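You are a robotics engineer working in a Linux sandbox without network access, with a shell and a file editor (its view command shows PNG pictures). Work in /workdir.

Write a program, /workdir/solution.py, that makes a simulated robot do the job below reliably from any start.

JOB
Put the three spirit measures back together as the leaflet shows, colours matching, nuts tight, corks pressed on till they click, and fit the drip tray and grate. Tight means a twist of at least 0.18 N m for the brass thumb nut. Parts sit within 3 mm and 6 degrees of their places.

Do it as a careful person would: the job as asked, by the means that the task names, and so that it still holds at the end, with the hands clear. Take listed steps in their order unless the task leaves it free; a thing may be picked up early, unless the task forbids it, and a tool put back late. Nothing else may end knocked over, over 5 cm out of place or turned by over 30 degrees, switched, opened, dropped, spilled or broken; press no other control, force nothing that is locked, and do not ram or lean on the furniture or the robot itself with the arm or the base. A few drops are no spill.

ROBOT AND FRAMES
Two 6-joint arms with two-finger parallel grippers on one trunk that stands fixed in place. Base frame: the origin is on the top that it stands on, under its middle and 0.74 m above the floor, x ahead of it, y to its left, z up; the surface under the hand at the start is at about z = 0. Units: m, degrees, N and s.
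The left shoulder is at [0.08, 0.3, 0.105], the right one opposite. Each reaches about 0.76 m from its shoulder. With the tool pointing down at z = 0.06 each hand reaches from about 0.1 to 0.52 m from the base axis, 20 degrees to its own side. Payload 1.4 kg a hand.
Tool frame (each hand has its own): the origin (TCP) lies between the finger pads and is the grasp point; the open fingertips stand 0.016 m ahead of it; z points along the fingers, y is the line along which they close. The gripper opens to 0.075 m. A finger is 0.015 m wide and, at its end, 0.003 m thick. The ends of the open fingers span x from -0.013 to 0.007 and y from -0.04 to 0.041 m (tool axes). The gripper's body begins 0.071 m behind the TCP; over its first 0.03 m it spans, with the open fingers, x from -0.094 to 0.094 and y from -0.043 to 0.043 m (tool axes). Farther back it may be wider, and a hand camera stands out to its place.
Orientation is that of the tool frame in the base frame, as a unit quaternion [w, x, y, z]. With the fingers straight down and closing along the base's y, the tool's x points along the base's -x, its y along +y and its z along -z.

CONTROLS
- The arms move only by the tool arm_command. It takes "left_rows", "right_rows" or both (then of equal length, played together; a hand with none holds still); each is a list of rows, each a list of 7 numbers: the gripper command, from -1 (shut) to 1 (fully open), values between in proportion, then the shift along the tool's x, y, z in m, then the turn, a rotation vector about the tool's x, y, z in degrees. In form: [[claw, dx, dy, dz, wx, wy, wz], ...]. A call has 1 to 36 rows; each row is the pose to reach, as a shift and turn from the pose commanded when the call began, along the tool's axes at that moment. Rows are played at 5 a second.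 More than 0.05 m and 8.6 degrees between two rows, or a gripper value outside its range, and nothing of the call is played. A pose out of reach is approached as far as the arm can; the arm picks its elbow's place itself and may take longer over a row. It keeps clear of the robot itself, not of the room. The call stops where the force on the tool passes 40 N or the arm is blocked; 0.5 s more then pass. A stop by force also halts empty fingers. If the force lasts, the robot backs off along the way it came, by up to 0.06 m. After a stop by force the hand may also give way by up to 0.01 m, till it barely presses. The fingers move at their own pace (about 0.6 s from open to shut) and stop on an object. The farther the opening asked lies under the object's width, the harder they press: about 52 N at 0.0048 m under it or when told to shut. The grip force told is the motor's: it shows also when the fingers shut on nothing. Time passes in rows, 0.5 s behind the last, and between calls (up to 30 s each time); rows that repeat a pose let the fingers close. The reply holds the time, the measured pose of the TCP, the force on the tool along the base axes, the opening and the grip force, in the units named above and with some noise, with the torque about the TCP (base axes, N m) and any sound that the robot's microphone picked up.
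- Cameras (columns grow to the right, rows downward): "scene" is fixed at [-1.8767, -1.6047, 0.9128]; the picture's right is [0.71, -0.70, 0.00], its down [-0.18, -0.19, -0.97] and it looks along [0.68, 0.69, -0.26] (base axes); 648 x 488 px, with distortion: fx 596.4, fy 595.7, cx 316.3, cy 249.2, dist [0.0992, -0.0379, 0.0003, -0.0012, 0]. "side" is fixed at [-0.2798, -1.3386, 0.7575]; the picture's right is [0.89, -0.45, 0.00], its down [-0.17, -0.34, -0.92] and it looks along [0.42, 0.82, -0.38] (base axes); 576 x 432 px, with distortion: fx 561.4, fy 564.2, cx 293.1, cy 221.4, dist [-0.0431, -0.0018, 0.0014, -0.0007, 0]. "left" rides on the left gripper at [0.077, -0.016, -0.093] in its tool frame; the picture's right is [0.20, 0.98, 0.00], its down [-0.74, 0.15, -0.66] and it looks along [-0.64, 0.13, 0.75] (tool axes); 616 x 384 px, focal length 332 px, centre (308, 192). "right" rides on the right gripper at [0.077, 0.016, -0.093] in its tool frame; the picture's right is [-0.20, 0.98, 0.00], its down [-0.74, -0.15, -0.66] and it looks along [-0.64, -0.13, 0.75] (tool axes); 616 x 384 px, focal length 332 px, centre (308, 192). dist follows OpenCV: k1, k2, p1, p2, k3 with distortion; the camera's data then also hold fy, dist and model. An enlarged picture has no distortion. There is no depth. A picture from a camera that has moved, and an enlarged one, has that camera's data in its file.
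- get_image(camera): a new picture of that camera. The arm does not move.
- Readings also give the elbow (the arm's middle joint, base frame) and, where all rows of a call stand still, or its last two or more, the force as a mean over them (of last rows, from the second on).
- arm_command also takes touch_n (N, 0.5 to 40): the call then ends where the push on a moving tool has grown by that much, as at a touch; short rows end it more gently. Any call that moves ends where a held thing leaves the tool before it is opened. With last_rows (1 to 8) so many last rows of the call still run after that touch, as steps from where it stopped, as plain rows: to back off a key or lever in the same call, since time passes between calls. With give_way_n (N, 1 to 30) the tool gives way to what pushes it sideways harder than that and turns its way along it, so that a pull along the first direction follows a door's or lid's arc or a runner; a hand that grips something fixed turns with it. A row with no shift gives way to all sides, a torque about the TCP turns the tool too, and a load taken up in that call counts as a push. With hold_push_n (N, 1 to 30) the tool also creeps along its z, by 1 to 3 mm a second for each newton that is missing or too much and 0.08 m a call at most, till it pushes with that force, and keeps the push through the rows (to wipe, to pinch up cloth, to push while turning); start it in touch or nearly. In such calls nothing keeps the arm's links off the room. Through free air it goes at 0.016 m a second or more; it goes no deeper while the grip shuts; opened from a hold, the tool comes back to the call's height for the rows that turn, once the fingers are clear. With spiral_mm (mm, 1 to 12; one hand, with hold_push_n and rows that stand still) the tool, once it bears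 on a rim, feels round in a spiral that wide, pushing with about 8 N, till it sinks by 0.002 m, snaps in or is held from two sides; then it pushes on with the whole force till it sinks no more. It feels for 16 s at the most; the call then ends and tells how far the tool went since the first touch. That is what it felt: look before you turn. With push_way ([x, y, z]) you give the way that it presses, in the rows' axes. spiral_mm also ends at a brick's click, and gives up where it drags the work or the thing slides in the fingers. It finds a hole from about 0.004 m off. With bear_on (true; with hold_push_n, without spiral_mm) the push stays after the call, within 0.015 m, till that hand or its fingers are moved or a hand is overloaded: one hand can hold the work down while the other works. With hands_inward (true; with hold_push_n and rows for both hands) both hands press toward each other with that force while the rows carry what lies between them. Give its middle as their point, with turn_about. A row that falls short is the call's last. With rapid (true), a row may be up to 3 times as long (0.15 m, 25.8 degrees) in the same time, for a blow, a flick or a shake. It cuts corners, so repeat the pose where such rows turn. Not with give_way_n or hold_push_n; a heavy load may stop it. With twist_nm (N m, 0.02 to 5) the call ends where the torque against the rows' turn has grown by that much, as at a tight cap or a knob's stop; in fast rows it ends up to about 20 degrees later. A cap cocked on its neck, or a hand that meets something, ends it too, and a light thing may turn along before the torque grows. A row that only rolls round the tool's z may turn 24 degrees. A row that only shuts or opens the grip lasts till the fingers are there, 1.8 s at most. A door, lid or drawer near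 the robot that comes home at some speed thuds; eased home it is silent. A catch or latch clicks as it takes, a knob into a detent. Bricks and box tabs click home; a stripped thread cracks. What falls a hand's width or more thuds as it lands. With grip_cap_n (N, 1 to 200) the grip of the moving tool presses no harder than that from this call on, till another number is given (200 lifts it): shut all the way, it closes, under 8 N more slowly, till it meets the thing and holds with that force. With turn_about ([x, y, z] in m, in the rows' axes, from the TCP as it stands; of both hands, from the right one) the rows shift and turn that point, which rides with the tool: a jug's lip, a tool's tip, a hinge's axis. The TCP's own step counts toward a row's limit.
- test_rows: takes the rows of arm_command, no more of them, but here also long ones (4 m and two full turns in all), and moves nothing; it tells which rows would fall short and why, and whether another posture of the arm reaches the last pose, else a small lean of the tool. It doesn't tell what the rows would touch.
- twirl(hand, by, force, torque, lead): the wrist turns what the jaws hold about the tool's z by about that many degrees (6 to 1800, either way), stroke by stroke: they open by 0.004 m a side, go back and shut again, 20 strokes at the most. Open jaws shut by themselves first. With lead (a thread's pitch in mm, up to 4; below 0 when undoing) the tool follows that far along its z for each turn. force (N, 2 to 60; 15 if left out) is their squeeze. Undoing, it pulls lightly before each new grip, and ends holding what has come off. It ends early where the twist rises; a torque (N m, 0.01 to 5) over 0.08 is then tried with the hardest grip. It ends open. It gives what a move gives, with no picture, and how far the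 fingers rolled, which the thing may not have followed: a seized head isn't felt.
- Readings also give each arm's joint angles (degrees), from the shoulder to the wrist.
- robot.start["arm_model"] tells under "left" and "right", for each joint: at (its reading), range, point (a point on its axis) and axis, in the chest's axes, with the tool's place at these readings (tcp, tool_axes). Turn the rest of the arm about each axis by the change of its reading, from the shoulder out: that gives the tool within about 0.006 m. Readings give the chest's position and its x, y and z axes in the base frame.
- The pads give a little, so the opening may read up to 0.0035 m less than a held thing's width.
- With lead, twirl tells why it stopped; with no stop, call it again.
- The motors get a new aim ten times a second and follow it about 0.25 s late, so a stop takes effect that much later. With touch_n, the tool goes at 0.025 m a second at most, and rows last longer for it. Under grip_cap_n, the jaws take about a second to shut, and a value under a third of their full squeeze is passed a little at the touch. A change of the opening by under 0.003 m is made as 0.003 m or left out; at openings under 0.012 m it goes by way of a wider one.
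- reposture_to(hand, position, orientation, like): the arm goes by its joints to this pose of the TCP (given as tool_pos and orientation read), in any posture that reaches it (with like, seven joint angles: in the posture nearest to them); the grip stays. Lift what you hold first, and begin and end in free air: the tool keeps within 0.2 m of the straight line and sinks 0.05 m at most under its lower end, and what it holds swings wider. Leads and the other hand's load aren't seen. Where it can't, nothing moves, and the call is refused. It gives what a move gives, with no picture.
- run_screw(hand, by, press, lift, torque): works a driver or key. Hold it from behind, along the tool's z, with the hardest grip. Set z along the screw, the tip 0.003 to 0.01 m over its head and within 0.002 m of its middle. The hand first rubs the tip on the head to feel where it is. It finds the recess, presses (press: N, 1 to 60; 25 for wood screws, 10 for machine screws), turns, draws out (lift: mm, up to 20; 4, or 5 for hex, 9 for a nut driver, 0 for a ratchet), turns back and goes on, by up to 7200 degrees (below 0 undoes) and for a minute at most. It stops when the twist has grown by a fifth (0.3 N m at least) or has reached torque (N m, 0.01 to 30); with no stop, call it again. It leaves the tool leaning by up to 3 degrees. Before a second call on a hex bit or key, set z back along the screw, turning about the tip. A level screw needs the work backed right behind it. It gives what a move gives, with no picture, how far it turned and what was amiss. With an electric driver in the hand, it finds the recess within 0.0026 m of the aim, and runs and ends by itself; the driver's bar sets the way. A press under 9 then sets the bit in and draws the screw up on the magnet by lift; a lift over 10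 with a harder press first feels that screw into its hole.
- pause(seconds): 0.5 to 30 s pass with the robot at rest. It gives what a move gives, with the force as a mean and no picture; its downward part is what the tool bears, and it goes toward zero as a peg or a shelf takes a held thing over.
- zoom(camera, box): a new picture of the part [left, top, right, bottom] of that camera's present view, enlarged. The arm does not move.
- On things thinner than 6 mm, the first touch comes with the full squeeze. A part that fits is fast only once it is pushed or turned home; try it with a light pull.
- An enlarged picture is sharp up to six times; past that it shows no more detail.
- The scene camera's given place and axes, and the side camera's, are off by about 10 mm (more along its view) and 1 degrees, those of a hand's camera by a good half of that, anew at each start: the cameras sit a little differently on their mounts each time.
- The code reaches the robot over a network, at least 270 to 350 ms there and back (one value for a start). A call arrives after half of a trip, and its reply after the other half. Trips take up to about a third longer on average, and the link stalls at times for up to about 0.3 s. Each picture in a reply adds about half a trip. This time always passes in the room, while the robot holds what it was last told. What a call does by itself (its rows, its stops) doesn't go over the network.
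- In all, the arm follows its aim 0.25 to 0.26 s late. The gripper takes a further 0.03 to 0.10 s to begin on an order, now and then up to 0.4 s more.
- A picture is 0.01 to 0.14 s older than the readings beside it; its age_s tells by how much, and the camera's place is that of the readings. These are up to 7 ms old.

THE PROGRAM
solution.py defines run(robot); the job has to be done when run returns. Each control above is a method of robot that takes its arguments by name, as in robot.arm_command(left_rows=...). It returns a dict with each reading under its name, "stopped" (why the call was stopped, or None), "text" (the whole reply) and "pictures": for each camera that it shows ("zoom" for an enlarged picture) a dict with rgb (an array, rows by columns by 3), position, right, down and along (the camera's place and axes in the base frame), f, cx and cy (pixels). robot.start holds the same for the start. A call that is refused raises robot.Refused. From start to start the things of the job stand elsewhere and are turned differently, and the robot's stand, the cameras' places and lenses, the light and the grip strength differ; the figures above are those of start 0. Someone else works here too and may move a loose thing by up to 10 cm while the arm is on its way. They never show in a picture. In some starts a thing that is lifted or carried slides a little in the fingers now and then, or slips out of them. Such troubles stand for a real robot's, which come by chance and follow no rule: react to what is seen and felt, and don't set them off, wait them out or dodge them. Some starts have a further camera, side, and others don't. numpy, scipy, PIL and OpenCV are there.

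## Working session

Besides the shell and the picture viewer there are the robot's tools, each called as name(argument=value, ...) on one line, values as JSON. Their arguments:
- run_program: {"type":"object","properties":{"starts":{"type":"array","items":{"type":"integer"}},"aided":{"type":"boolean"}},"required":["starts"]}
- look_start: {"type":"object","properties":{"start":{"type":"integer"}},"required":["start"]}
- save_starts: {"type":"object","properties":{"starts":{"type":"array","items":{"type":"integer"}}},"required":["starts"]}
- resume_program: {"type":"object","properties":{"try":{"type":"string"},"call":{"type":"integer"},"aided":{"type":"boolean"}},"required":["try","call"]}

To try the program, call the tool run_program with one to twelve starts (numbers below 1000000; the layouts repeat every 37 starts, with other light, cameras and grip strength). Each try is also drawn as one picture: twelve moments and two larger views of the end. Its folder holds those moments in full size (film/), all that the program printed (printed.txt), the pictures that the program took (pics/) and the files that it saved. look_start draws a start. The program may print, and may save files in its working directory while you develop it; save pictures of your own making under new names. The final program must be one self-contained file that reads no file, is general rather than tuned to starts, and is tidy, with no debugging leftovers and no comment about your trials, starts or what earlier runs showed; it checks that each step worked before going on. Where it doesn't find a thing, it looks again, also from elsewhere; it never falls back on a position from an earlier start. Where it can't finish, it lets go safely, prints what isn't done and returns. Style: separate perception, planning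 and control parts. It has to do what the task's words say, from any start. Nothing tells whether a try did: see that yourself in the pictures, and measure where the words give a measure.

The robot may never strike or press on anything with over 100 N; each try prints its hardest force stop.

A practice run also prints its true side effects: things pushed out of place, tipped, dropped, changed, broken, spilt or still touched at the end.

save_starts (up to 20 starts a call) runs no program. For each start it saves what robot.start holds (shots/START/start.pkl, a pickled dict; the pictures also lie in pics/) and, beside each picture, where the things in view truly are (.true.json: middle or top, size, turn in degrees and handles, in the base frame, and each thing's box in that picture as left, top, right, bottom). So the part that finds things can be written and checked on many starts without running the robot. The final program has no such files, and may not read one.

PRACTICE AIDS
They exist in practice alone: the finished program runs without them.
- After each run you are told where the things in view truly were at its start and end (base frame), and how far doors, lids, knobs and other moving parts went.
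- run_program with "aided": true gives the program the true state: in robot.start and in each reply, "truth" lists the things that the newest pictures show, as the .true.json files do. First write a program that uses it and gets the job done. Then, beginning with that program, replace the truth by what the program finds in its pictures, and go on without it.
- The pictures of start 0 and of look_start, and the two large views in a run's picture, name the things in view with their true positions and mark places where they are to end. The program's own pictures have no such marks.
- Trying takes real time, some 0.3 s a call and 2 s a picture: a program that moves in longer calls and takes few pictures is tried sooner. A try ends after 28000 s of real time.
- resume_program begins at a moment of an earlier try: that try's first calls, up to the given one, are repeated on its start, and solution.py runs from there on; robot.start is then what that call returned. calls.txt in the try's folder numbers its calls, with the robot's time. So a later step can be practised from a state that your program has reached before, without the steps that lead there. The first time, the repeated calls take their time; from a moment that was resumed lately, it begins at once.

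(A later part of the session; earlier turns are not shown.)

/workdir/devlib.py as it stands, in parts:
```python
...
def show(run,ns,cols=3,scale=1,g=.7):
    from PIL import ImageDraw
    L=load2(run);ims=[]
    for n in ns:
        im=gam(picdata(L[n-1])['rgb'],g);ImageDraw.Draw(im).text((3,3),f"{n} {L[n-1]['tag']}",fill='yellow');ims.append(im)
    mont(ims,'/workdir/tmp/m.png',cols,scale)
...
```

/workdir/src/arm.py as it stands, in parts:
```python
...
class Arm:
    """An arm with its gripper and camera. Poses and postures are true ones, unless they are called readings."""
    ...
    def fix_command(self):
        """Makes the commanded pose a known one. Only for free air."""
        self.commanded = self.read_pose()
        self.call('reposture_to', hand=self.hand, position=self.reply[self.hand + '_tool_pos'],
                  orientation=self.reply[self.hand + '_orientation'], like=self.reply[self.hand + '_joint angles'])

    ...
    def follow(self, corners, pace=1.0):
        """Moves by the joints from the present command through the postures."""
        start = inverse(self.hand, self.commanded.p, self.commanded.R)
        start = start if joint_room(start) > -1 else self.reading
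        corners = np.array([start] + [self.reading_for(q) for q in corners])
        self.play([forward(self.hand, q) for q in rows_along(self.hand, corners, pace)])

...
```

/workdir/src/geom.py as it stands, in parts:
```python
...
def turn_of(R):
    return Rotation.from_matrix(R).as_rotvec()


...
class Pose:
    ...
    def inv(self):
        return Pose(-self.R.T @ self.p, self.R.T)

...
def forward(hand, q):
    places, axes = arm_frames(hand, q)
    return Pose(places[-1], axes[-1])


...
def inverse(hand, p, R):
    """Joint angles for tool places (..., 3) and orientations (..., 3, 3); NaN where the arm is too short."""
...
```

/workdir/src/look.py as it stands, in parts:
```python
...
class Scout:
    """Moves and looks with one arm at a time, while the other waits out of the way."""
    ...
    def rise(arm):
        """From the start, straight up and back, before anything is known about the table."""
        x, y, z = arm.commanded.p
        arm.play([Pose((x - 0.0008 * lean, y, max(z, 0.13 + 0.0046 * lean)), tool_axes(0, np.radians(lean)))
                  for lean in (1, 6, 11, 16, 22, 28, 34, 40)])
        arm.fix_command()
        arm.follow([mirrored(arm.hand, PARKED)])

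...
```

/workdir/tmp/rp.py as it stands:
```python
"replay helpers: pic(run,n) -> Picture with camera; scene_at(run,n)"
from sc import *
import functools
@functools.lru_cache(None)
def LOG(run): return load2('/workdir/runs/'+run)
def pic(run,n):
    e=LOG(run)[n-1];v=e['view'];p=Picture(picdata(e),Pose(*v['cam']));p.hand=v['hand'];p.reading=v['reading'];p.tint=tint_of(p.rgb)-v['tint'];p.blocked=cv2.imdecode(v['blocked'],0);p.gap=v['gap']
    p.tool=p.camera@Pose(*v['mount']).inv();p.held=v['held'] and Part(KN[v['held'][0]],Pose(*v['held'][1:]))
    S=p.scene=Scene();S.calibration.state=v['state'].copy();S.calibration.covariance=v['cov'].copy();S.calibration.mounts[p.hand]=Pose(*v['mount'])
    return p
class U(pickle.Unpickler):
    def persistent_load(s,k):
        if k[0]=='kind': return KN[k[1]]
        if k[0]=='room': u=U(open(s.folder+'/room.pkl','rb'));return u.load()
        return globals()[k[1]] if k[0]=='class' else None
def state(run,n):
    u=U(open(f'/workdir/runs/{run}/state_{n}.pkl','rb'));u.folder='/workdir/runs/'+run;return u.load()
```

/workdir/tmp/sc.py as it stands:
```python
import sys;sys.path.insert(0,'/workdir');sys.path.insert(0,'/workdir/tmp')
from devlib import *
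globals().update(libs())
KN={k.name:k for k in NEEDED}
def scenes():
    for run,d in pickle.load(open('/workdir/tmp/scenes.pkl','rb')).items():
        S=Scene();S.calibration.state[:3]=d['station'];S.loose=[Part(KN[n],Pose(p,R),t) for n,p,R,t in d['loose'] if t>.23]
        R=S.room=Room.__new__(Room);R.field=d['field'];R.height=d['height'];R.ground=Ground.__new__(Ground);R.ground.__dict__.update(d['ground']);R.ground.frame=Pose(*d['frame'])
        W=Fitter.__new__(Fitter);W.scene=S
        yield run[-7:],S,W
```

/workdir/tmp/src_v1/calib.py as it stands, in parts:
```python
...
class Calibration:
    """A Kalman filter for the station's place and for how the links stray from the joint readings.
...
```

View /workdir/tmp/m.png

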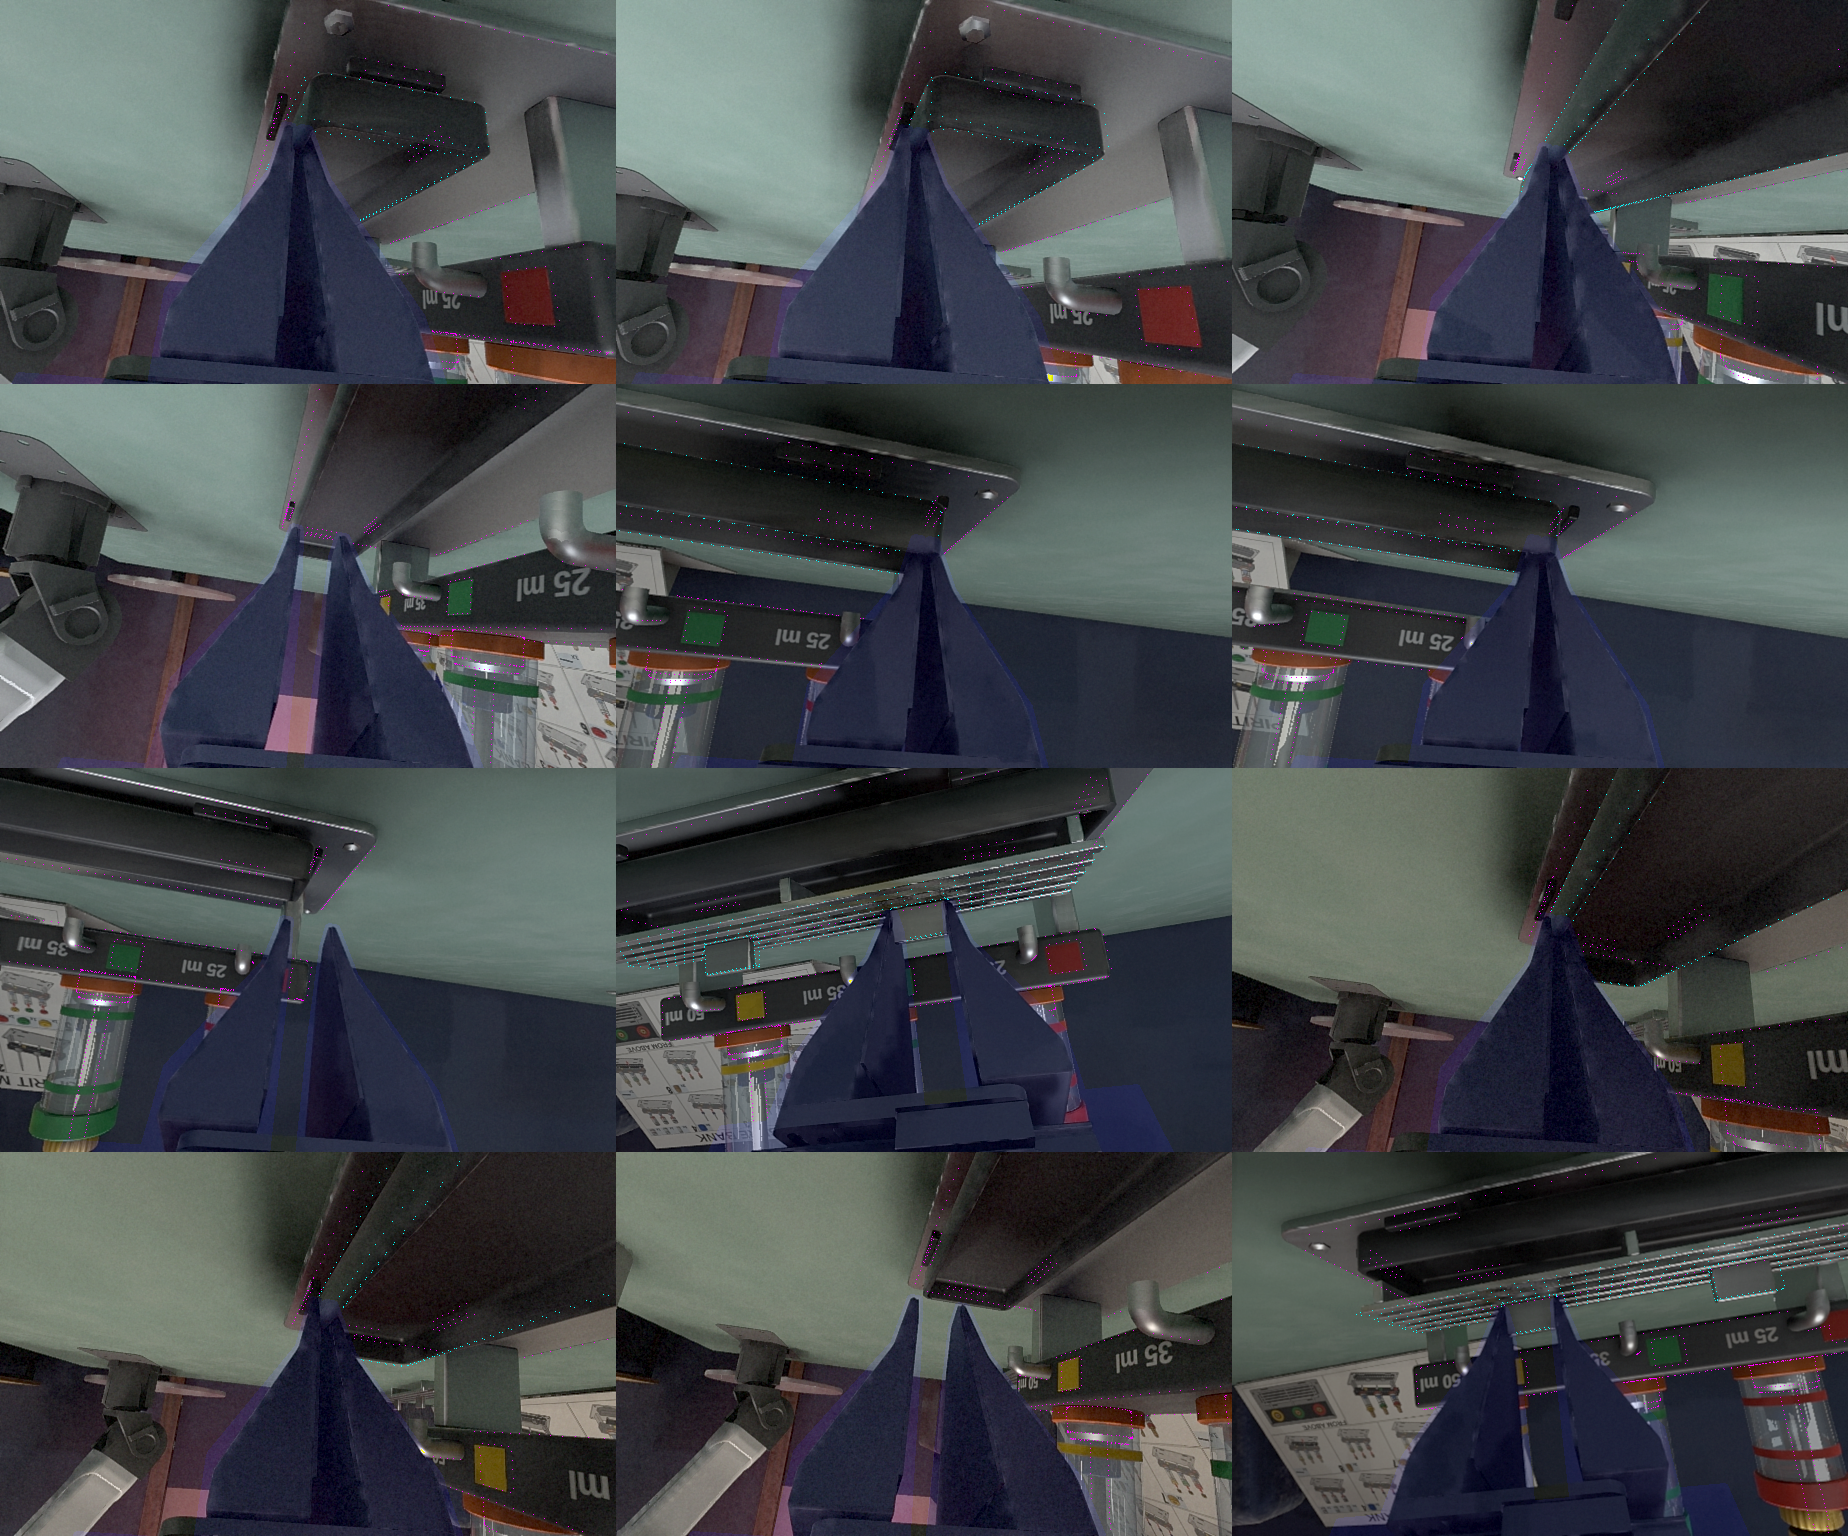

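```bash
cd /workdir; echo 42; sed -n '1,/== state ring yellow/p' runs/023_start42/notes.txt | cut -c1-170 | grep -v '^ *[0-9]*   station' | head -90; echo 44;  cut -c1-400 runs/023_start44/notes.txt | grep -v '^ *[0-9]*   station' | head -50
```

```text
42
  59 inspect red tube -> red tube [0.403 0.386 0.027] [0. 0. 1.] 0.8
  62 inspect green tube -> green tube [0.628 0.17  0.033] [0. 0. 1.] 0.68
  65 inspect yellow tube -> yellow tube [0.35  0.534 0.043] [0. 0. 1.] 0.6
  65 == state survey t=132 cpu=24
  65    loose ring[0.22 0.5 ]0.91 float[0.6  0.27]0.96 float[0.46 0.12]0.84 tray[0.62 0.46]0.70 grate[ 0.47 -0.22]0.86 ring[0.18 0.13]0.78 red head[ 0.12 -0.07]0.77 green
  68 inspect ring -> ring [0.221 0.504 0.006] [0. 0. 1.] 0.73
  68 move ring left cost 1.47 lean -30.0 None
  71 take ring left [-4.1 -2.6 -1.3] 0.84
  79 gripped 0.0429 10.8 [-0.1  6.2  1.1]
  81   held ring [3.8 3.1 3.2] [-0.4 -0.5 -1.3] 0.83 293 gap 0.0429
  81 bring 0.8
  83   held ring [ 0.026 -0.022  0.061] [-0.138 -0.298 -0.404] 0.83 292 gap 0.0429
  87   held ring [-0.17   0.011 -0.053] [0.001 0.711 0.001] 0.75 293 gap 0.0429
  92 enter 16.4 [-0.578 -0.143 -0.431]
  93   down 4.0 at -1.0 [-0.487 -0.022] [-0.6  0.6  1.7]
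  94   down 2.0 at -1.1 [-0.109  0.486] [-0.8  0.2  2.3]
  95   held ring [ 0.35   0.023 -0.429] [-0.033 -0.612 -0.114] 0.67 289 gap 0.0429
  96 seated [ 0.481 -0.243  0.551]
 100 check ring red [0.6 0.7 4.5] [ 0.274 -0.739  0.714] 0.66
 100 == state ring red t=179 cpu=26
 104 inspect ring -> ring [0.249 0.59  0.008] [0. 0. 1.] 0.73
 104 move ring left cost 1.53 lean -30.0 None
 107 take ring left [-0.1 -2.2 -1. ] 0.82
 115 gripped 0.0433 7.8 [ 9.7 -1.8  1.1]
 117   held ring [10.  -2.4  7. ] [ 1.5 -2.  -1.5] 0.84 297 gap 0.0433
 117 bring 1.1
 120   held ring [-0.011  0.022  0.015] [ 0.092  0.324 -0.518] 0.81 296 gap 0.0433
 124   held ring [ 0.017  0.033 -0.244] [0.2 1.2 0.4] 0.76 297 gap 0.0433
 129 enter 16.4 [-0.2  0.1  1.2]
 130   down 5.6 at 1.9 [-0.469 -0.022] [-0.9  0.1  0.8]
 131   down 2.0 at -0.3 [0.024 0.671] [-1.3 -0.7  2.7]
 132   held ring [ 0.121 -0.015 -0.344] [-0.089  0.452 -0.215] 0.67 294 gap 0.0433
 133 seated [0.611 0.313 0.392]
 137 check ring green [0.5 1.6 7.5] [0.9 0.6 1.6] 0.75
 140 check ring green [0.4 1.6 7.5] [0.4 0.7 1.6] 0.75
 142 retake ring right 3.1 55.0
 146 take ring right [-10.1  -2.3  -3.8] 0.64
 149 gripped 0.0422 5.2 [ 3.9 -0.7 -0. ]
 151   held ring [ 0.2  0.  -1.2] [ 0.019 -0.941 -0.113] 0.72 301 gap 0.0422
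 153   held ring [ 0.8 -0.  -1.2] [ 0.005 -0.035 -0.074] 0.7 286 gap 0.0422
 160 enter 16.4 [-0.3 -0.2 -2.5]
 161   down 2.0 at 14.0 [2.8 3.8] [-1.5 -2.2  5. ]
 162   stirred 15.0 [3.5 3.4] [-2.4 -2.6  1. ]
 164   held ring [-0.3  0.1 -1.1] [ 0.3  3.7 -1.6] 0.64 253 gap 0.0422
 171 enter 16.4 [-0.639 -0.454 -0.046]
 172   down 4.3 at 14.9 [3.1 3.1] [-1.9 -0.5  5.4]
 173   stirred 15.0 [2.5 3.6] [-2.4 -3.6  1.3]
 175   held ring [-0.8 -0.  -3.9] [ 0.2 -1.1 -1.2] 0.65 240 gap 0.0422
 177 enter 16.4 [ 0.156 -0.069  0.847]
 178   down 5.2 at 13.9 [2.3 2.1] [-2.2 -1.4  6.2]
 179   stirred 14.2 [1.  2.7] [-2.4 -6.4  1.6]
 181   held ring [-1.8  0.2 -2.6] [ 0.3 -0.9 -1.5] 0.56 226 gap 0.0425
 188 enter 16.4 [ 0.3 -0.5 -1.3]
 189   down 3.1 at 13.1 [1.8 0.7] [-1.8 -0.9  5.9]
 190   stirred 10.5 [ 1.8 -0. ] [-2.  -3.9  3.6]
 190 TROUBLE the ring does not go down into its place
 194 check ring green [1.4 7.4 3.1] [1.4 0.7 7.4] 0.26
 194 check ring green [1.4 7.4 3.1] [1.4 0.7 7.4] 0.26
 203 inspect ring -> ring [0.181 0.133 0.004] [0. 0. 1.] 0.75
 203 move ring left cost 1.72 lean -25.0 None
 206 take ring left [ -1.3 -21.6  -0.5] 0.04
 206 TROUBLE the ring is no longer there
 210 not there ring [0.181 0.133 0.004] True 0
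 213 inspect ring -> ring [0.127 0.074 0.005] [0. 0. 1.] 0.75
 213 move ring left cost 1.79 lean -25.0 None
 216 take ring left [-4.1  3.5  1.3] 0.85
 224 gripped 0.0433 11.0 [-0.4 -2.1  0.5]
 226   held ring [-0.9 -2.   1.2] [-0.  -1.1  0.1] 0.8 301 gap 0.0433
 226 bring 1.0
 228   held ring [-0.091  0.003  0.146] [-0.168 -0.247 -0.333] 0.8 298 gap 0.0433
 232   held ring [-0.017 -0.074 -0.18 ] [-0.061  0.622 -0.111] 0.73 298 gap 0.0433
 239 enter 16.4 [1.1 1.1 1.8]
 240   down 6.2 at 18.1 [3.3 2.1] [-1.3  0.4  8.6]
 241   stirred 13.5 [5.7 2.8] [ 0.  -0.1  3.1]
 243   held ring [ 2.1 -0.2 -0.6] [ -0.4 -25.8  -1.7] 0.72 292 gap 0.0433
 249 enter 16.4 [-0.208  0.086 -0.614]
 250   down 3.8 at 8.2 [ 0.294 -0.051] [-2.6 -0.9  3.7]
 251   stirred 6.7 [-0.136 -0.164] [-2.1 -2.6  2.6]
 252   down 2.0 at 6.3 [-0.162 -0.17 ] [-3.   0.3  4.3]
 253   stirred 6.2 [0.144 0.036] [-2.7 -1.9  3.7]
 255   held ring [ 0.983 -0.108 -0.783] [ 0.146 -0.269  0.741] 0.71 289 gap 0.0433
 258 enter 16.4 [ 0.03   0.402 -0.354]
 259   down 4.0 at 7.4 [-0.029 -0.002] [-2.4 -1.   4.2]
 260   down 2.0 at 7.2 [ 0.067 -0.02 ] [-3.7 -0.7  6. ]
 261   stirred 6.6 [ 0.135 -0.323] [-2.6 -2.8  3.8]
 263   held ring [ 0.367 -0.052 -0.538] [ 0.061 -0.218  0.314] 0.72 288 gap 0.0433
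 265 enter 16.4 [-0.064  0.162 -0.07 ]
 266   down 4.3 at 7.2 [-0.244  0.221] [-1.  -0.5  5.2]
 267   down 2.0 at 6.9 [-0.189  0.208] [-4.3  0.7  4.3]
 268   stirred 7.1 [-0.111  0.002] [-0.8 -2.8  2.8]
44
  59 inspect red tube -> red tube [0.427 0.48  0.03 ] [0. 0. 1.] 0.75
  62 inspect green tube -> green tube [ 0.406 -0.01   0.04 ] [0. 0. 1.] 0.26
  62 not there green tube [0.396 0.021 0.034] True 1
  65 inspect green tube -> green tube [0.16  0.555 0.037] [0. 0. 1.] 0.73
  68 inspect yellow tube -> yellow tube [0.346 0.409 0.049] [0. 0. 1.] 0.78
  68 == state survey t=143 cpu=26
  68    loose tray[0.47 0.24]0.71 green head[0.45 0.05]0.90 grate[ 0.4  -0.13]0.61 nut[ 0.38 -0.3 ]0.60 nut[ 0.38 -0.39]0.55 nut[ 0.48 -0.39]0.49 ring[0.07 0.07]0.79 ring[0.22 0.31]0.78 red head[ 0.07 -0.15]0.78 float[0.16 0.48]0.75 float[0.17 0.39]0.75 yellow head[ 0.32 -0.14]0.75 ring[0.12 0.21]0.75 nut[ 0.45 -0.33]0.70 nut[ 0.37 -0.26]0.70 float[-0.03  0.3 ]0.70 nut[ 0.36 -0.34]0.70 cork[ 0.22 
  71 inspect ring -> ring [0.06  0.08  0.008] [0. 0. 1.] 0.76
  75 inspect ring -> ring [0.111 0.214 0.01 ] [0. 0. 1.] 0.74
  75 move ring left cost 2.62 lean -15.0 None
  79 take ring left [-3.7 -6.5 -5.4] 0.81
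  87 gripped 0.0423 6.9 [-1.6 -4.4  1.1]
  89   held ring [-1.8 -4.4  2.5] [ 0.4 -5.9  1. ] 0.61 294 gap 0.0423
  89 bring 0.9
  91   held ring [ 1.  -0.3 -1.6] [0.2 1.9 0.2] 0.75 288 gap 0.0423
  95   held ring [ 0.013 -0.045 -0.461] [0.  1.5 0. ] 0.73 288 gap 0.0423
 102 enter 16.4 [ 0.3 -0.1  1.1]
 103   down 5.5 at 9.8 [-1.4 -2.3] [-0.6  0.1  6. ]
 104   stirred 6.0 [-2.2 -0.2] [-1.1 -0.2  0.8]
 105   down 2.0 at 3.5 [-2.8 -1.6] [-1.3  2.4  5.7]
 106   held ring [ 2.3 -0.2 -4.1] [  0.5 -20.7   1.5] 0.76 267 gap 0.0423
 107 seated [ 1.6  8.7 20.2]
 109   held ring [-0.068  0.095  0.016] [ 0.013 -0.372  0.025] 0.82 266 gap 0.0423
 116 enter 16.4 [-0.769  0.068 -0.643]
 117   down 3.8 at 5.3 [-1.3 -0.4] [-0.7  1.9  4.5]
 118   down 2.0 at 5.1 [-1.5 -0.9] [-1.1  3.1  5.9]
 119   held ring [ 0.071  0.015 -0.052] [-0.2 -1.1 -0.7] 0.77 259 gap 0.0423
 120 seated [1.3 4.8 1.2]
 124 check ring red [ 2.  -2.   5.2] [-1.6  1.  -2. ] 0.71
 124 == state ring red t=235 cpu=30
 128 inspect ring -> ring [0.218 0.298 0.002] [0. 0. 1.] 0.76
 128 move ring left cost 1.71 lean -25.0 None
 131 take ring left [-1.5  1.3 -1.1] 0.85
 138 gripped 0.0422 12.6 [ 7.3 -0.5  1.8]
 140   held ring [ 1.9 -6.8  3.9] [ 0.2 -6.9 -1.2] 0.72 266 gap 0.0422
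 140 bring 0.9
 143   held ring [ 0.283 -0.17  -0.866] [-0.2  2.5 -0.6] 0.75 275 gap 0.0422
 147   held ring [ 0.3 -0.1 -1.1] [0.3 2.9 0.7] 0.77 277 gap 0.0422
 151 enter 16.4 [-0.269  0.572 -0.22 ]
 152   down 4.2 at 0.2 [-1.1 -0.8] [0.6 0.  0.7]
 153   down 2.0 at 0.3 [-0.116  0.226] [-0.5 -2.1  0.3]
 154   held ring [ 0.174 -0.11  -0.486] [0.028 0.976 0.05 ] 0.66 278 gap 0.0422
 155 seated [0.4 0.6 1.1]
 159 check ring green [0.5 0.9 2.7] [0.58  0.008 0.874] 0.71
 159 == state ring green t=285 cpu=32
 163 inspect ring -> ring [0.063 0.076 0.006] [0. 0. 1.] 0.73
 163 TROUBLE neither hand can get a useful grip on the ring
 167 inspect ring -> ring [0.063 0.075 0.006] [0. 0. 1.] 0.74
 167 TROUBLE neither hand can get a useful grip on the ring
 170 inspect ring -> ring [0.063 0.075 0.006] [0. 0. 1.] 0.74
```

```bash
cd /workdir/tmp; cat > q3.py <<'E'
from rp import *
def walk(run,a,b):
    L=LOG(run)
    for e in L[a-1:b]:
        o=e.get('out',{})
        if e['name']!='arm_command': print(e['n'],e['name']);continue
        h='left' if 'left_rows' in e['args'] else 'right';r=np.array(e['args'][h+'_rows'])
        w,x,y,z=o[h+'_orientation'];R=Rotation.from_quat([x,y,z,w]).as_matrix()
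        print(e['n'],len(r),'cmd',(R@r[-1,1:4]*1000).round(1),(R@r[-1,4:]).round(1),'pos',(np.array(o[h+'_tool_pos'])*1000).round(1),'F',o[h+'_contact_force'],'gap',o[h+'_finger_gap'],o[h+'_joint angles'])
if __name__=='__main__':
    walk('023_start42',106,116);walk('023_start42',70,80);walk('023_start44',130,139);walk('023_start44',78,88)
    show('/workdir/runs/023_start42',[133,137,140,146,194,117],3,1)
E
python3 q3.py
```

```text
106 6 cmd [-42.2   8.  -98. ] [-24.4 -23.6   6.1] pos [217.5 594.7  68. ] F [-0.7, -0.7, -0.3] gap 0.0599 [-82.6, 22.0, 0.0, 102.0, 65.2, 60.9, 75.2]
107 zoom
108 4 cmd [ 12.9  -9.3 -27.2] [-1.  -0.1  0. ] pos [227.7 589.   43.7] F [0.0, 0.9, 0.2] gap 0.0599 [-80.7, 23.2, 0.0, 106.3, 59.0, 60.7, 77.2]
109 4 cmd [ 13.5  -5.4 -26.3] [-0.   0.1 -0. ] pos [240.2 585.3  20.2] F [-3.0, -1.2, 4.1] gap 0.0599 [-78.6, 24.9, 0.0, 110.0, 52.3, 60.1, 80.1]
110 1 cmd [ 2.3 -0.8 -2. ] [ 0.1 -0.1 -0.2] pos [240.7 585.5  20. ] F [-4.9, 1.5, 7.1] gap 0.0599 [-78.6, 24.9, 0.0, 110.0, 52.2, 60.0, 80.4]
111 1 cmd [ 1.8 -0.9 -1.8] [ 0.3 -0.  -0.4] pos [241.3 585.6  20. ] F [-5.0, 1.0, 6.6] gap 0.0599 [-78.6, 24.9, 0.0, 110.1, 51.9, 59.8, 80.4]
112 1 cmd [ 1.3 -1.  -1.8] [ 0.2  0.2 -0.4] pos [241.7 585.6  19.7] F [-7.5, 2.8, 7.7] gap 0.0596 [-78.5, 24.9, 0.0, 110.2, 51.8, 59.8, 80.4]
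113 1 cmd [ 1.  -1.  -1.6] [ 0.1  0.2 -0.3] pos [241.8 585.6  19.3] F [-7.8, 3.1, 9.0] gap 0.0596 [-78.5, 24.7, 0.0, 110.6, 51.2, 59.8, 80.5]
114 1 cmd [ 0.9 -1.  -1.3] [-0.2  0.2 -0.4] pos [241.8 585.5  19.2] F [-8.1, 2.6, 7.5] gap 0.0596 [-78.5, 24.6, 0.0, 110.7, 51.1, 59.8, 80.5]
115 1 cmd [0. 0. 0.] [0. 0. 0.] pos [252.4 582.7  18.8] F [-2.5, -0.2, 5.0] gap 0.0433 [-76.7, 24.8, 0.0, 110.7, 50.1, 59.3, 80.7]
116 4 cmd [ 0.6  6.2 68.8] [ 2.4 -1.2  0.3] pos [253.5 583.2  67.7] F [-0.4, 0.0, -1.5] gap 0.0433 [-76.6, 20.0, 0.0, 105.2, 60.1, 59.3, 81.0]
70 6 cmd [ 39.3  11.4 -87.6] [-17.5  23.2  -8.6] pos [228.5 478.1  66.1] F [-2.3, -1.4, -0.3] gap 0.0599 [-18.1, 1.7, 0.0, 127.2, 59.9, 118.5, -76.5]
71 zoom
72 4 cmd [-12.9   7.3 -26.9] [-0.6  0.6  0. ] pos [219.8 486.   41.2] F [-0.4, -0.5, 0.3] gap 0.0599 [-20.7, 2.9, 0.0, 132.1, 52.4, 118.6, -79.5]
73 4 cmd [ -8.1  13.6 -25.1] [ 0.4  0.1 -0.1] pos [212.2 497.4  18.8] F [1.9, -4.1, 5.6] gap 0.0599 [-24.1, 4.9, 0.0, 135.9, 44.8, 118.7, -83.4]
74 1 cmd [-0.1  2.1 -1.5] [ 0.2 -0.2  0.2] pos [212.3 498.3  18.8] F [1.5, -4.9, 4.6] gap 0.0599 [-24.1, 4.9, 0.0, 135.9, 44.6, 118.8, -83.7]
75 1 cmd [-0.2  1.3 -1.5] [ 0.1 -0.2  0.3] pos [212.3 498.6  18.7] F [1.1, -7.6, 7.4] gap 0.0596 [-24.2, 4.9, 0.0, 135.9, 44.6, 118.8, -83.8]
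76 1 cmd [-0.2  1.1 -1.4] [ 0.1 -0.2  0.3] pos [212.5 498.8  18.4] F [2.3, -6.7, 8.9] gap 0.0596 [-24.3, 4.9, 0.0, 136.0, 44.4, 118.8, -84.0]
77 1 cmd [-0.3  0.9 -1.2] [ 0.1 -0.2  0.4] pos [212.5 499.6  18.3] F [1.3, -9.3, 9.8] gap 0.0596 [-24.5, 4.9, 0.0, 136.0, 44.1, 118.8, -84.0]
78 1 cmd [-0.4  0.2 -1.1] [0.  0.  0.3] pos [212.7 499.7  18.2] F [-1.1, -9.1, 10.5] gap 0.0596 [-24.5, 5.1, 0.0, 135.8, 44.1, 118.8, -83.4]
79 1 cmd [0. 0. 0.] [0. 0. 0.] pos [211.9 506.1  18. ] F [1.5, -4.8, 7.1] gap 0.0429 [-25.1, 5.7, 0.0, 136.1, 42.7, 120.4, -83.7]
80 4 cmd [ 5.2 -0.3 63.3] [ 1.4 -0.6 -0.9] pos [211.5 506.   68.5] F [0.1, -0.1, -1.4] gap 0.0429 [-25.1, -0.9, 0.0, 129.6, 55.7, 120.5, -83.7]
130 5 cmd [-42.8  24.3 -95.7] [-19.5  -3.7   7.7] pos [213.1 326.2  64.4] F [2.5, -0.2, 0.1] gap 0.06 [-45.7, -14.9, 0.0, 138.6, 66.9, 70.1, 56.9]
131 zoom
132 4 cmd [  1.9 -10.9 -25.7] [-0.6  0.2  0.1] pos [214.9 316.2  38.1] F [-0.5, 0.8, 1.0] gap 0.06 [-43.3, -13.5, 0.0, 144.3, 59.1, 69.3, 59.8]
133 4 cmd [  4.5 -12.3 -27.3] [ 0.1 -0.2  0. ] pos [220.2 305.3  15.4] F [-3.1, 3.5, 6.2] gap 0.0598 [-39.5, -11.8, 0.0, 148.9, 51.1, 68.4, 64.0]
134 1 cmd [ 0.6 -0.8 -3. ] [ 0.1 -0.3 -0.2] pos [221.8 305.2  15. ] F [-4.0, 3.8, 11.3] gap 0.0597 [-39.5, -11.6, 0.0, 149.1, 50.5, 68.0, 63.9]
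135 1 cmd [-0.7 -0.7 -2.7] [ 0.2  0.2 -0.2] pos [222.3 304.8  14.8] F [-5.8, 6.5, 14.3] gap 0.0597 [-39.5, -11.7, 0.0, 149.3, 50.2, 67.8, 64.1]
136 1 cmd [-1.1 -0.4 -2.5] [ 0.3  0.4 -0.4] pos [222.3 304.4  14.7] F [-6.1, 8.2, 14.5] gap 0.0597 [-39.4, -11.8, 0.0, 149.3, 50.2, 67.8, 64.2]
137 1 cmd [-1.1 -0.1 -2.5] [ 0.2  0.3 -0.3] pos [222.3 304.4  14.3] F [-9.1, 8.5, 18.0] gap 0.0595 [-39.3, -11.8, 0.0, 149.3, 50.0, 67.9, 64.1]
138 1 cmd [0. 0. 0.] [0. 0. 0.] pos [228.6 303.6  13.5] F [-2.0, 5.8, 12.6] gap 0.0422 [-38.8, -10.9, 0.0, 149.4, 48.1, 66.4, 64.3]
139 4 cmd [ 8.7  6.5 66.9] [-0.4 -3.1  1.1] pos [229.1 301.8  64. ] F [-0.8, 1.4, -1.4] gap 0.0422 [-38.5, -17.4, 0.0, 141.3, 63.1, 66.1, 64.6]
78 17 cmd [-304.2  -17.6    3.9] [ -7.8  52.3 -56.9] pos [136.9 199.2  74.9] F [1.3, -0.3, 1.8] gap 0.06 [42.1, -11.1, 0.0, 129.3, 73.2, 86.4, 16.9]
79 zoom
80 4 cmd [-12.9  -4.2 -31.8] [0.1 0.6 0.1] pos [125.4 196.4  43.1] F [0.5, 0.8, 1.3] gap 0.06 [45.2, -9.6, 0.0, 136.0, 65.4, 86.1, 20.0]
81 4 cmd [ -7.5   3.1 -29. ] [-0. -0.  0.] pos [117.9 200.   15.9] F [2.5, 2.0, 5.4] gap 0.0598 [46.2, -8.2, 0.0, 141.7, 58.2, 86.0, 21.0]
82 1 cmd [ 0.7 -0.7 -2.1] [-0.1 -0.  -0. ] pos [117.9 199.9  15.8] F [1.0, 2.3, 5.6] gap 0.0598 [46.3, -8.2, 0.0, 141.7, 58.2, 86.0, 21.0]
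83 1 cmd [ 0.7 -0.7 -2. ] [-0.1 -0.   0.1] pos [118.2 199.6  15.5] F [1.3, 2.4, 9.0] gap 0.0597 [46.2, -7.9, 0.0, 141.6, 58.2, 85.9, 21.0]
84 1 cmd [ 0.4 -0.4 -1.8] [-0.2 -0.2 -0.1] pos [118.7 199.2  15.1] F [3.4, 0.2, 10.6] gap 0.0598 [46.2, -7.4, 0.0, 141.4, 58.2, 85.9, 20.7]
85 1 cmd [-0.1 -0.  -1.6] [-0.2 -0.3  0.2] pos [118.8 199.1  14.9] F [5.0, 0.0, 12.0] gap 0.0597 [46.0, -7.5, 0.0, 141.4, 58.1, 85.8, 20.8]
86 1 cmd [-0.2  0.1 -1.4] [-0.1 -0.3 -0.1] pos [118.8 199.   14.8] F [5.6, 0.1, 14.0] gap 0.0597 [46.2, -7.8, 0.0, 141.6, 57.9, 85.9, 20.8]
87 1 cmd [0. 0. 0.] [0. 0. 0.] pos [116.8 194.8  14.4] F [4.3, 0.2, 11.9] gap 0.0423 [46.3, -7.8, 0.0, 141.8, 57.3, 84.5, 21.1]
88 4 cmd [ 1.9 -3.9 64.7] [-1.   0.4  0.2] pos [116.9 193.7  64.9] F [0.0, -0.3, -2.1] gap 0.0423 [46.5, -12.7, 0.0, 133.1, 70.9, 84.5, 21.5]
```

View /workdir/tmp/m.png

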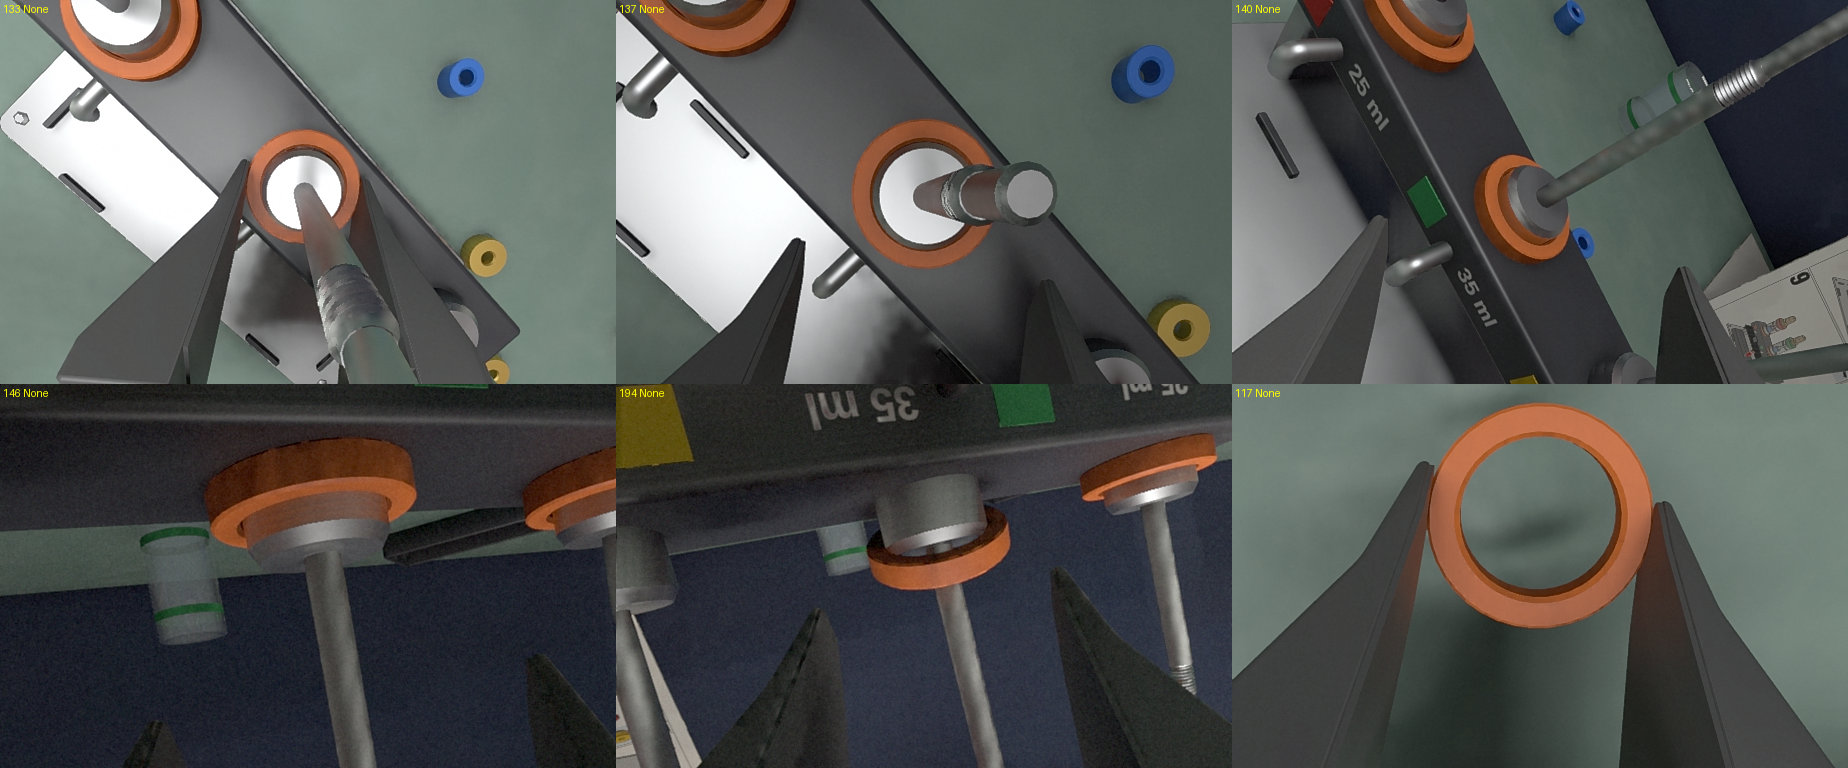

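```bash
cd /workdir/tmp; python3 q1.py 2>&1 | cut -c1-260; cat > ../src/e9.py <<'E'

import pickle
def note(*a): pass
def run(robot):
    cal=Calibration();arm=Arm(robot,'right',cal);Scout.rise(arm)
    rng=np.random.default_rng(1);out=[]
    for base in ((-40,-10,25,60,0,0),(-40,15,35,40,0,0),(-40,-40,25,75,0,0)):
        q0=np.radians(base);arm.follow([q0]);arm.fix_command();q0=inverse('right',arm.commanded.p,arm.commanded.R)
        for i in range(110):
            q1=np.radians([-40,rng.uniform(-45,30),rng.uniform(55,79),rng.uniform(55,87),rng.uniform(-60,60),rng.uniform(-115,115)])
            qs=np.linspace(q0,q1,37)[1:];P=[arm.commanded.inv()@forward('right',q) for q in qs]
            try: t=robot.test_rows(right_rows=[[.6,*map(float,p.p),*map(float,np.degrees(turn_of(p.R)))] for p in P])
            except robot.Refused as e: t={'text':'REFUSED '+str(e)}
            out.append((qs,t['text']))
    pickle.dump(out,open('out.pkl','wb'));print(out[0][1][:400],out[1][1][:400])
E
cd ../src; cat head.py geom.py things.py track.py calib.py find.py scene.py coll.py plan.py arm.py look.py e9.py > ../solution.py; python3 -m py_compile ../solution.py
```

```text
023_start40 106 right [ 90. -24.  59.  63. -27. -80.] own 0.014 trunk 0.073 col 0.074 [-0.08    0.0422 -0.07    0.015 ] [ 0.0055  0.0892 -0.0221] [0.1744, -0.1876, 0.0565] 0.0604
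023_start40 115 right [ 92. -23.  59.  64. -28. -78.] own 0.012 trunk 0.071 col 0.072 [-0.08    0.0422 -0.07    0.015 ] [ 0.0039  0.0871 -0.0225] [0.173, -0.1885, 0.0575] 0.0604
023_start40 least own when fine [(np.float64(0.01), 179, array([100., -24.,  51.,  77., -27., -69.]))]
023_start41 120 left [ 80.  -6.  50.  69. -20. -50.] own 0.024 trunk 0.255 col 0.085 [-0.008  0.041 -0.047  0.013] [ 0.0568  0.0803 -0.0124] [0.1649, 0.3832, 0.0524] 0.06
023_start41 129 left [ 85. -12.  53.  70. -23. -55.] own 0.016 trunk 0.238 col 0.077 [-0.009  0.042 -0.066  0.015] [0.0505 0.0763 0.0093] [0.1656, 0.3813, 0.0583] 0.06
023_start41 least own when fine [(np.float64(0.017), 199, array([ 86., -12.,  51.,  72., -22., -54.]))]
023_start37 least own when fine [(np.float64(0.016), 747, array([-27., -32.,  61.,  61., -25.,  94.]))]
023_start46 least own when fine [(np.float64(0.017), 306, array([ 53.,   3.,  44.,  82., -18., -25.]))]
023_start39 least own when fine [(np.float64(0.028), 474, array([  0., -19.,  28.,  82.,  -8., -24.]))]
023_start42 least own when fine [(np.float64(0.037), 66, array([  2., -30.,  50.,  69.,  40.,  47.]))]
023_start38 least own when fine [(np.float64(0.038), 538, array([ 11., -19.,  28.,  80., -20., -24.]))]
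023_start44 least own when fine [(np.float64(0.016), 82, array([-46.,  -8.,  52.,  58.,  -4., -21.]))]
```

run_program(starts=[0], aided=true)

```text
start 0: the program crashed; ended at 0 s after 0 calls; force stops 0; side effects: none; picture: runs/024_start0/film.png
truly, at the start (base frame, m): orange seal ring middle [0.464, -0.259, 0.004], turned 13.0 degrees; blue float middle [0.318, 0.267, 0.009], turned 101.0 degrees; red-banded sight tube middle [0.137, -0.072, 0.028], turned 174.0 degrees; red measure head middle [0.365, -0.374, 0.01], turned -139.0 degrees; orange seal ring middle [0.479, -0.179, 0.004], turned 2.0 degrees; blue float middle [0.245, 0.231, 0.009], turned 172.0 degrees; green-banded sight tube middle [0.517, -0.114, 0.035], turned 93.0 degrees; green measure head middle [0.166, -0.251, 0.01], turned -82.0 degrees; orange seal ring middle [0.247, 0.303, 0.004], turned 6.0 degrees; blue float middle [0.435, 0.158, 0.009], turned 101.0 degrees; yellow-banded sight tube middle [0.312, 0.049, 0.045], turned 178.0 degrees; yellow measure head middle [0.18, -0.139, 0.01], turned -108.0 degrees; black drip tray middle [0.569, 0.113, 0.009], turned 59.0 degrees; steel drip grate middle [0.473, -0.464, 0.013], turned -106.0 degrees; brass thumb nut middle [0.159, -0.384, 0.006], turned -69.0 degrees; bottle cork middle [0.365, 0.036, 0.012], turned 90.0 degrees
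truly, at the end (base frame, m): orange seal ring middle [0.464, -0.259, 0.004], turned 13.0 degrees; blue float middle [0.318, 0.267, 0.009], turned 101.0 degrees; red-banded sight tube middle [0.137, -0.072, 0.028], turned 174.0 degrees; red measure head middle [0.365, -0.374, 0.01], turned -139.0 degrees; orange seal ring middle [0.479, -0.179, 0.004], turned 2.0 degrees; blue float middle [0.245, 0.231, 0.009], turned 172.0 degrees; green-banded sight tube middle [0.517, -0.114, 0.035], turned 93.0 degrees; green measure head middle [0.166, -0.251, 0.01], turned -82.0 degrees; orange seal ring middle [0.247, 0.303, 0.004], turned 6.0 degrees; blue float middle [0.435, 0.158, 0.009], turned 101.0 degrees; yellow-banded sight tube middle [0.312, 0.049, 0.045], turned 178.0 degrees; yellow measure head middle [0.18, -0.139, 0.01], turned -108.0 degrees; black drip tray middle [0.569, 0.113, 0.009], turned 59.0 degrees; steel drip grate middle [0.473, -0.464, 0.013], turned -106.0 degrees; brass thumb nut middle [0.159, -0.384, 0.006], turned -69.0 degrees; bottle cork middle [0.365, 0.036, 0.012], turned 90.0 degrees
Traceback (most recent call last):
  File "solution.py", line 358, in <module>
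    RING = drum_kind('ring', 'orange', 0.02205, 0.008, 0.0005, 0.0157, 8, 0.001)
  File "solution.py", line 306, in drum_kind
    return round_kind(name, colour, profile, rings, squeeze, height / 2, floor)
  File "solution.py", line 297, in round_kind
    return Kind(name, colour, Shape().turned(profile, rings), (radius, radius), height, 2 * radius, squeeze, grasps,
                              ^^^^^
NameError: name 'Shape' is not defined
```

```bash
cd /workdir/src; cat head.py geom.py track.py things.py calib.py find.py scene.py coll.py plan.py arm.py look.py e9.py > ../solution.py; cd ..; python3 -c "import solution"
```

```text
(no output)
```

run_program(starts=[0], aided=true)

```text
start 0: the program crashed; ended at 52 s after 116 calls; force stops 1, the hardest at 40 N; side effects: none; picture: runs/025_start0/film.png
truly, at the start (base frame, m): orange seal ring middle [0.464, -0.259, 0.004], turned 13.0 degrees; blue float middle [0.318, 0.267, 0.009], turned 101.0 degrees; red-banded sight tube middle [0.137, -0.072, 0.028], turned 174.0 degrees; red measure head middle [0.365, -0.374, 0.01], turned -139.0 degrees; orange seal ring middle [0.479, -0.179, 0.004], turned 2.0 degrees; blue float middle [0.245, 0.231, 0.009], turned 172.0 degrees; green-banded sight tube middle [0.517, -0.114, 0.035], turned 93.0 degrees; green measure head middle [0.166, -0.251, 0.01], turned -82.0 degrees; orange seal ring middle [0.247, 0.303, 0.004], turned 6.0 degrees; blue float middle [0.435, 0.158, 0.009], turned 101.0 degrees; yellow-banded sight tube middle [0.312, 0.049, 0.045], turned 178.0 degrees; yellow measure head middle [0.18, -0.139, 0.01], turned -108.0 degrees; black drip tray middle [0.569, 0.113, 0.009], turned 59.0 degrees; steel drip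 grate middle [0.473, -0.464, 0.013], turned -106.0 degrees; brass thumb nut middle [0.159, -0.384, 0.006], turned -69.0 degrees; bottle cork middle [0.365, 0.036, 0.012], turned 90.0 degrees
truly, at the end (base frame, m): orange seal ring middle [0.464, -0.259, 0.004], turned 13.0 degrees; blue float middle [0.318, 0.267, 0.009], turned 101.0 degrees; red-banded sight tube middle [0.137, -0.072, 0.028], turned 174.0 degrees; red measure head middle [0.365, -0.374, 0.01], turned -139.0 degrees; orange seal ring middle [0.479, -0.179, 0.004], turned 2.0 degrees; blue float middle [0.245, 0.231, 0.009], turned 172.0 degrees; green-banded sight tube middle [0.517, -0.114, 0.035], turned 93.0 degrees; green measure head middle [0.166, -0.251, 0.01], turned -82.0 degrees; orange seal ring middle [0.247, 0.303, 0.004], turned 6.0 degrees; blue float middle [0.435, 0.158, 0.009], turned 101.0 degrees; yellow-banded sight tube middle [0.312, 0.049, 0.045], turned 178.0 degrees; yellow measure head middle [0.18, -0.139, 0.01], turned -108.0 degrees; black drip tray middle [0.569, 0.113, 0.009], turned 59.0 degrees; steel drip grate middle [0.473, -0.464, 0.013], turned -106.0 degrees; brass thumb nut middle [0.159, -0.384, 0.006], turned -69.0 degrees; bottle cork middle [0.365, 0.036, 0.012], turned 90.0 degrees
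Traceback (most recent call last):
  File "solution.py", line 2036, in run
    q0=np.radians(base);arm.follow([q0]);arm.fix_command();q0=inverse('right',arm.commanded.p,arm.commanded.R)
                        ~~~~~~~~~~^^^^^^
  File "solution.py", line 1721, in follow
    self.play([forward(self.hand, q) for q in rows_along(self.hand, corners, pace)])
    ~~~~~~~~~^^^^^^^^^^^^^^^^^^^^^^^^^^^^^^^^^^^^^^^^^^^^^^^^^^^^^^^^^^^^^^^^^^^^^^^
  File "solution.py", line 1713, in play
    raise Trouble(f'the {self.hand} arm was held up: {why}')
<run_path>.Trouble: the right arm was held up: stopped in row 5 (right hand): the force on the tool passed its limit at 40 N (the readings are from after the stop); the commanded pose is now the measured one
```

```bash
cd /workdir; python3 - <<'E'
from solution import *
for b in ((-40,-10,25,60,0,0),(-40,15,35,40,0,0),(-40,-40,25,75,0,0),(-40,-25,25,60,0,0),(-40,-45,40,60,0,0),(-40,-30,45,25,0,0)): print(b,forward('right',np.radians(b)).p.round(3))
E
sed -i 's/for base in (.*/for base in ((-40,-45,40,60,0,0),(-40,-40,25,75,0,0)):/; s/range(110)/range(170)/' src/e9.py; cd src;  cat head.py geom.py track.py things.py calib.py find.py scene.py coll.py plan.py arm.py look.py e9.py > ../solution.py; cd ..; python3 -c "import solution"
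```

```text
(-40, -10, 25, 60, 0, 0) [ 0.248 -0.458  0.116]
(-40, 15, 35, 40, 0, 0) [ 0.25  -0.459 -0.029]
(-40, -40, 25, 75, 0, 0) [ 0.178 -0.399  0.198]
(-40, -25, 25, 60, 0, 0) [ 0.24  -0.451  0.174]
(-40, -45, 40, 60, 0, 0) [ 0.193 -0.412  0.151]
(-40, -30, 45, 25, 0, 0) [ 0.287 -0.49   0.14 ]
```

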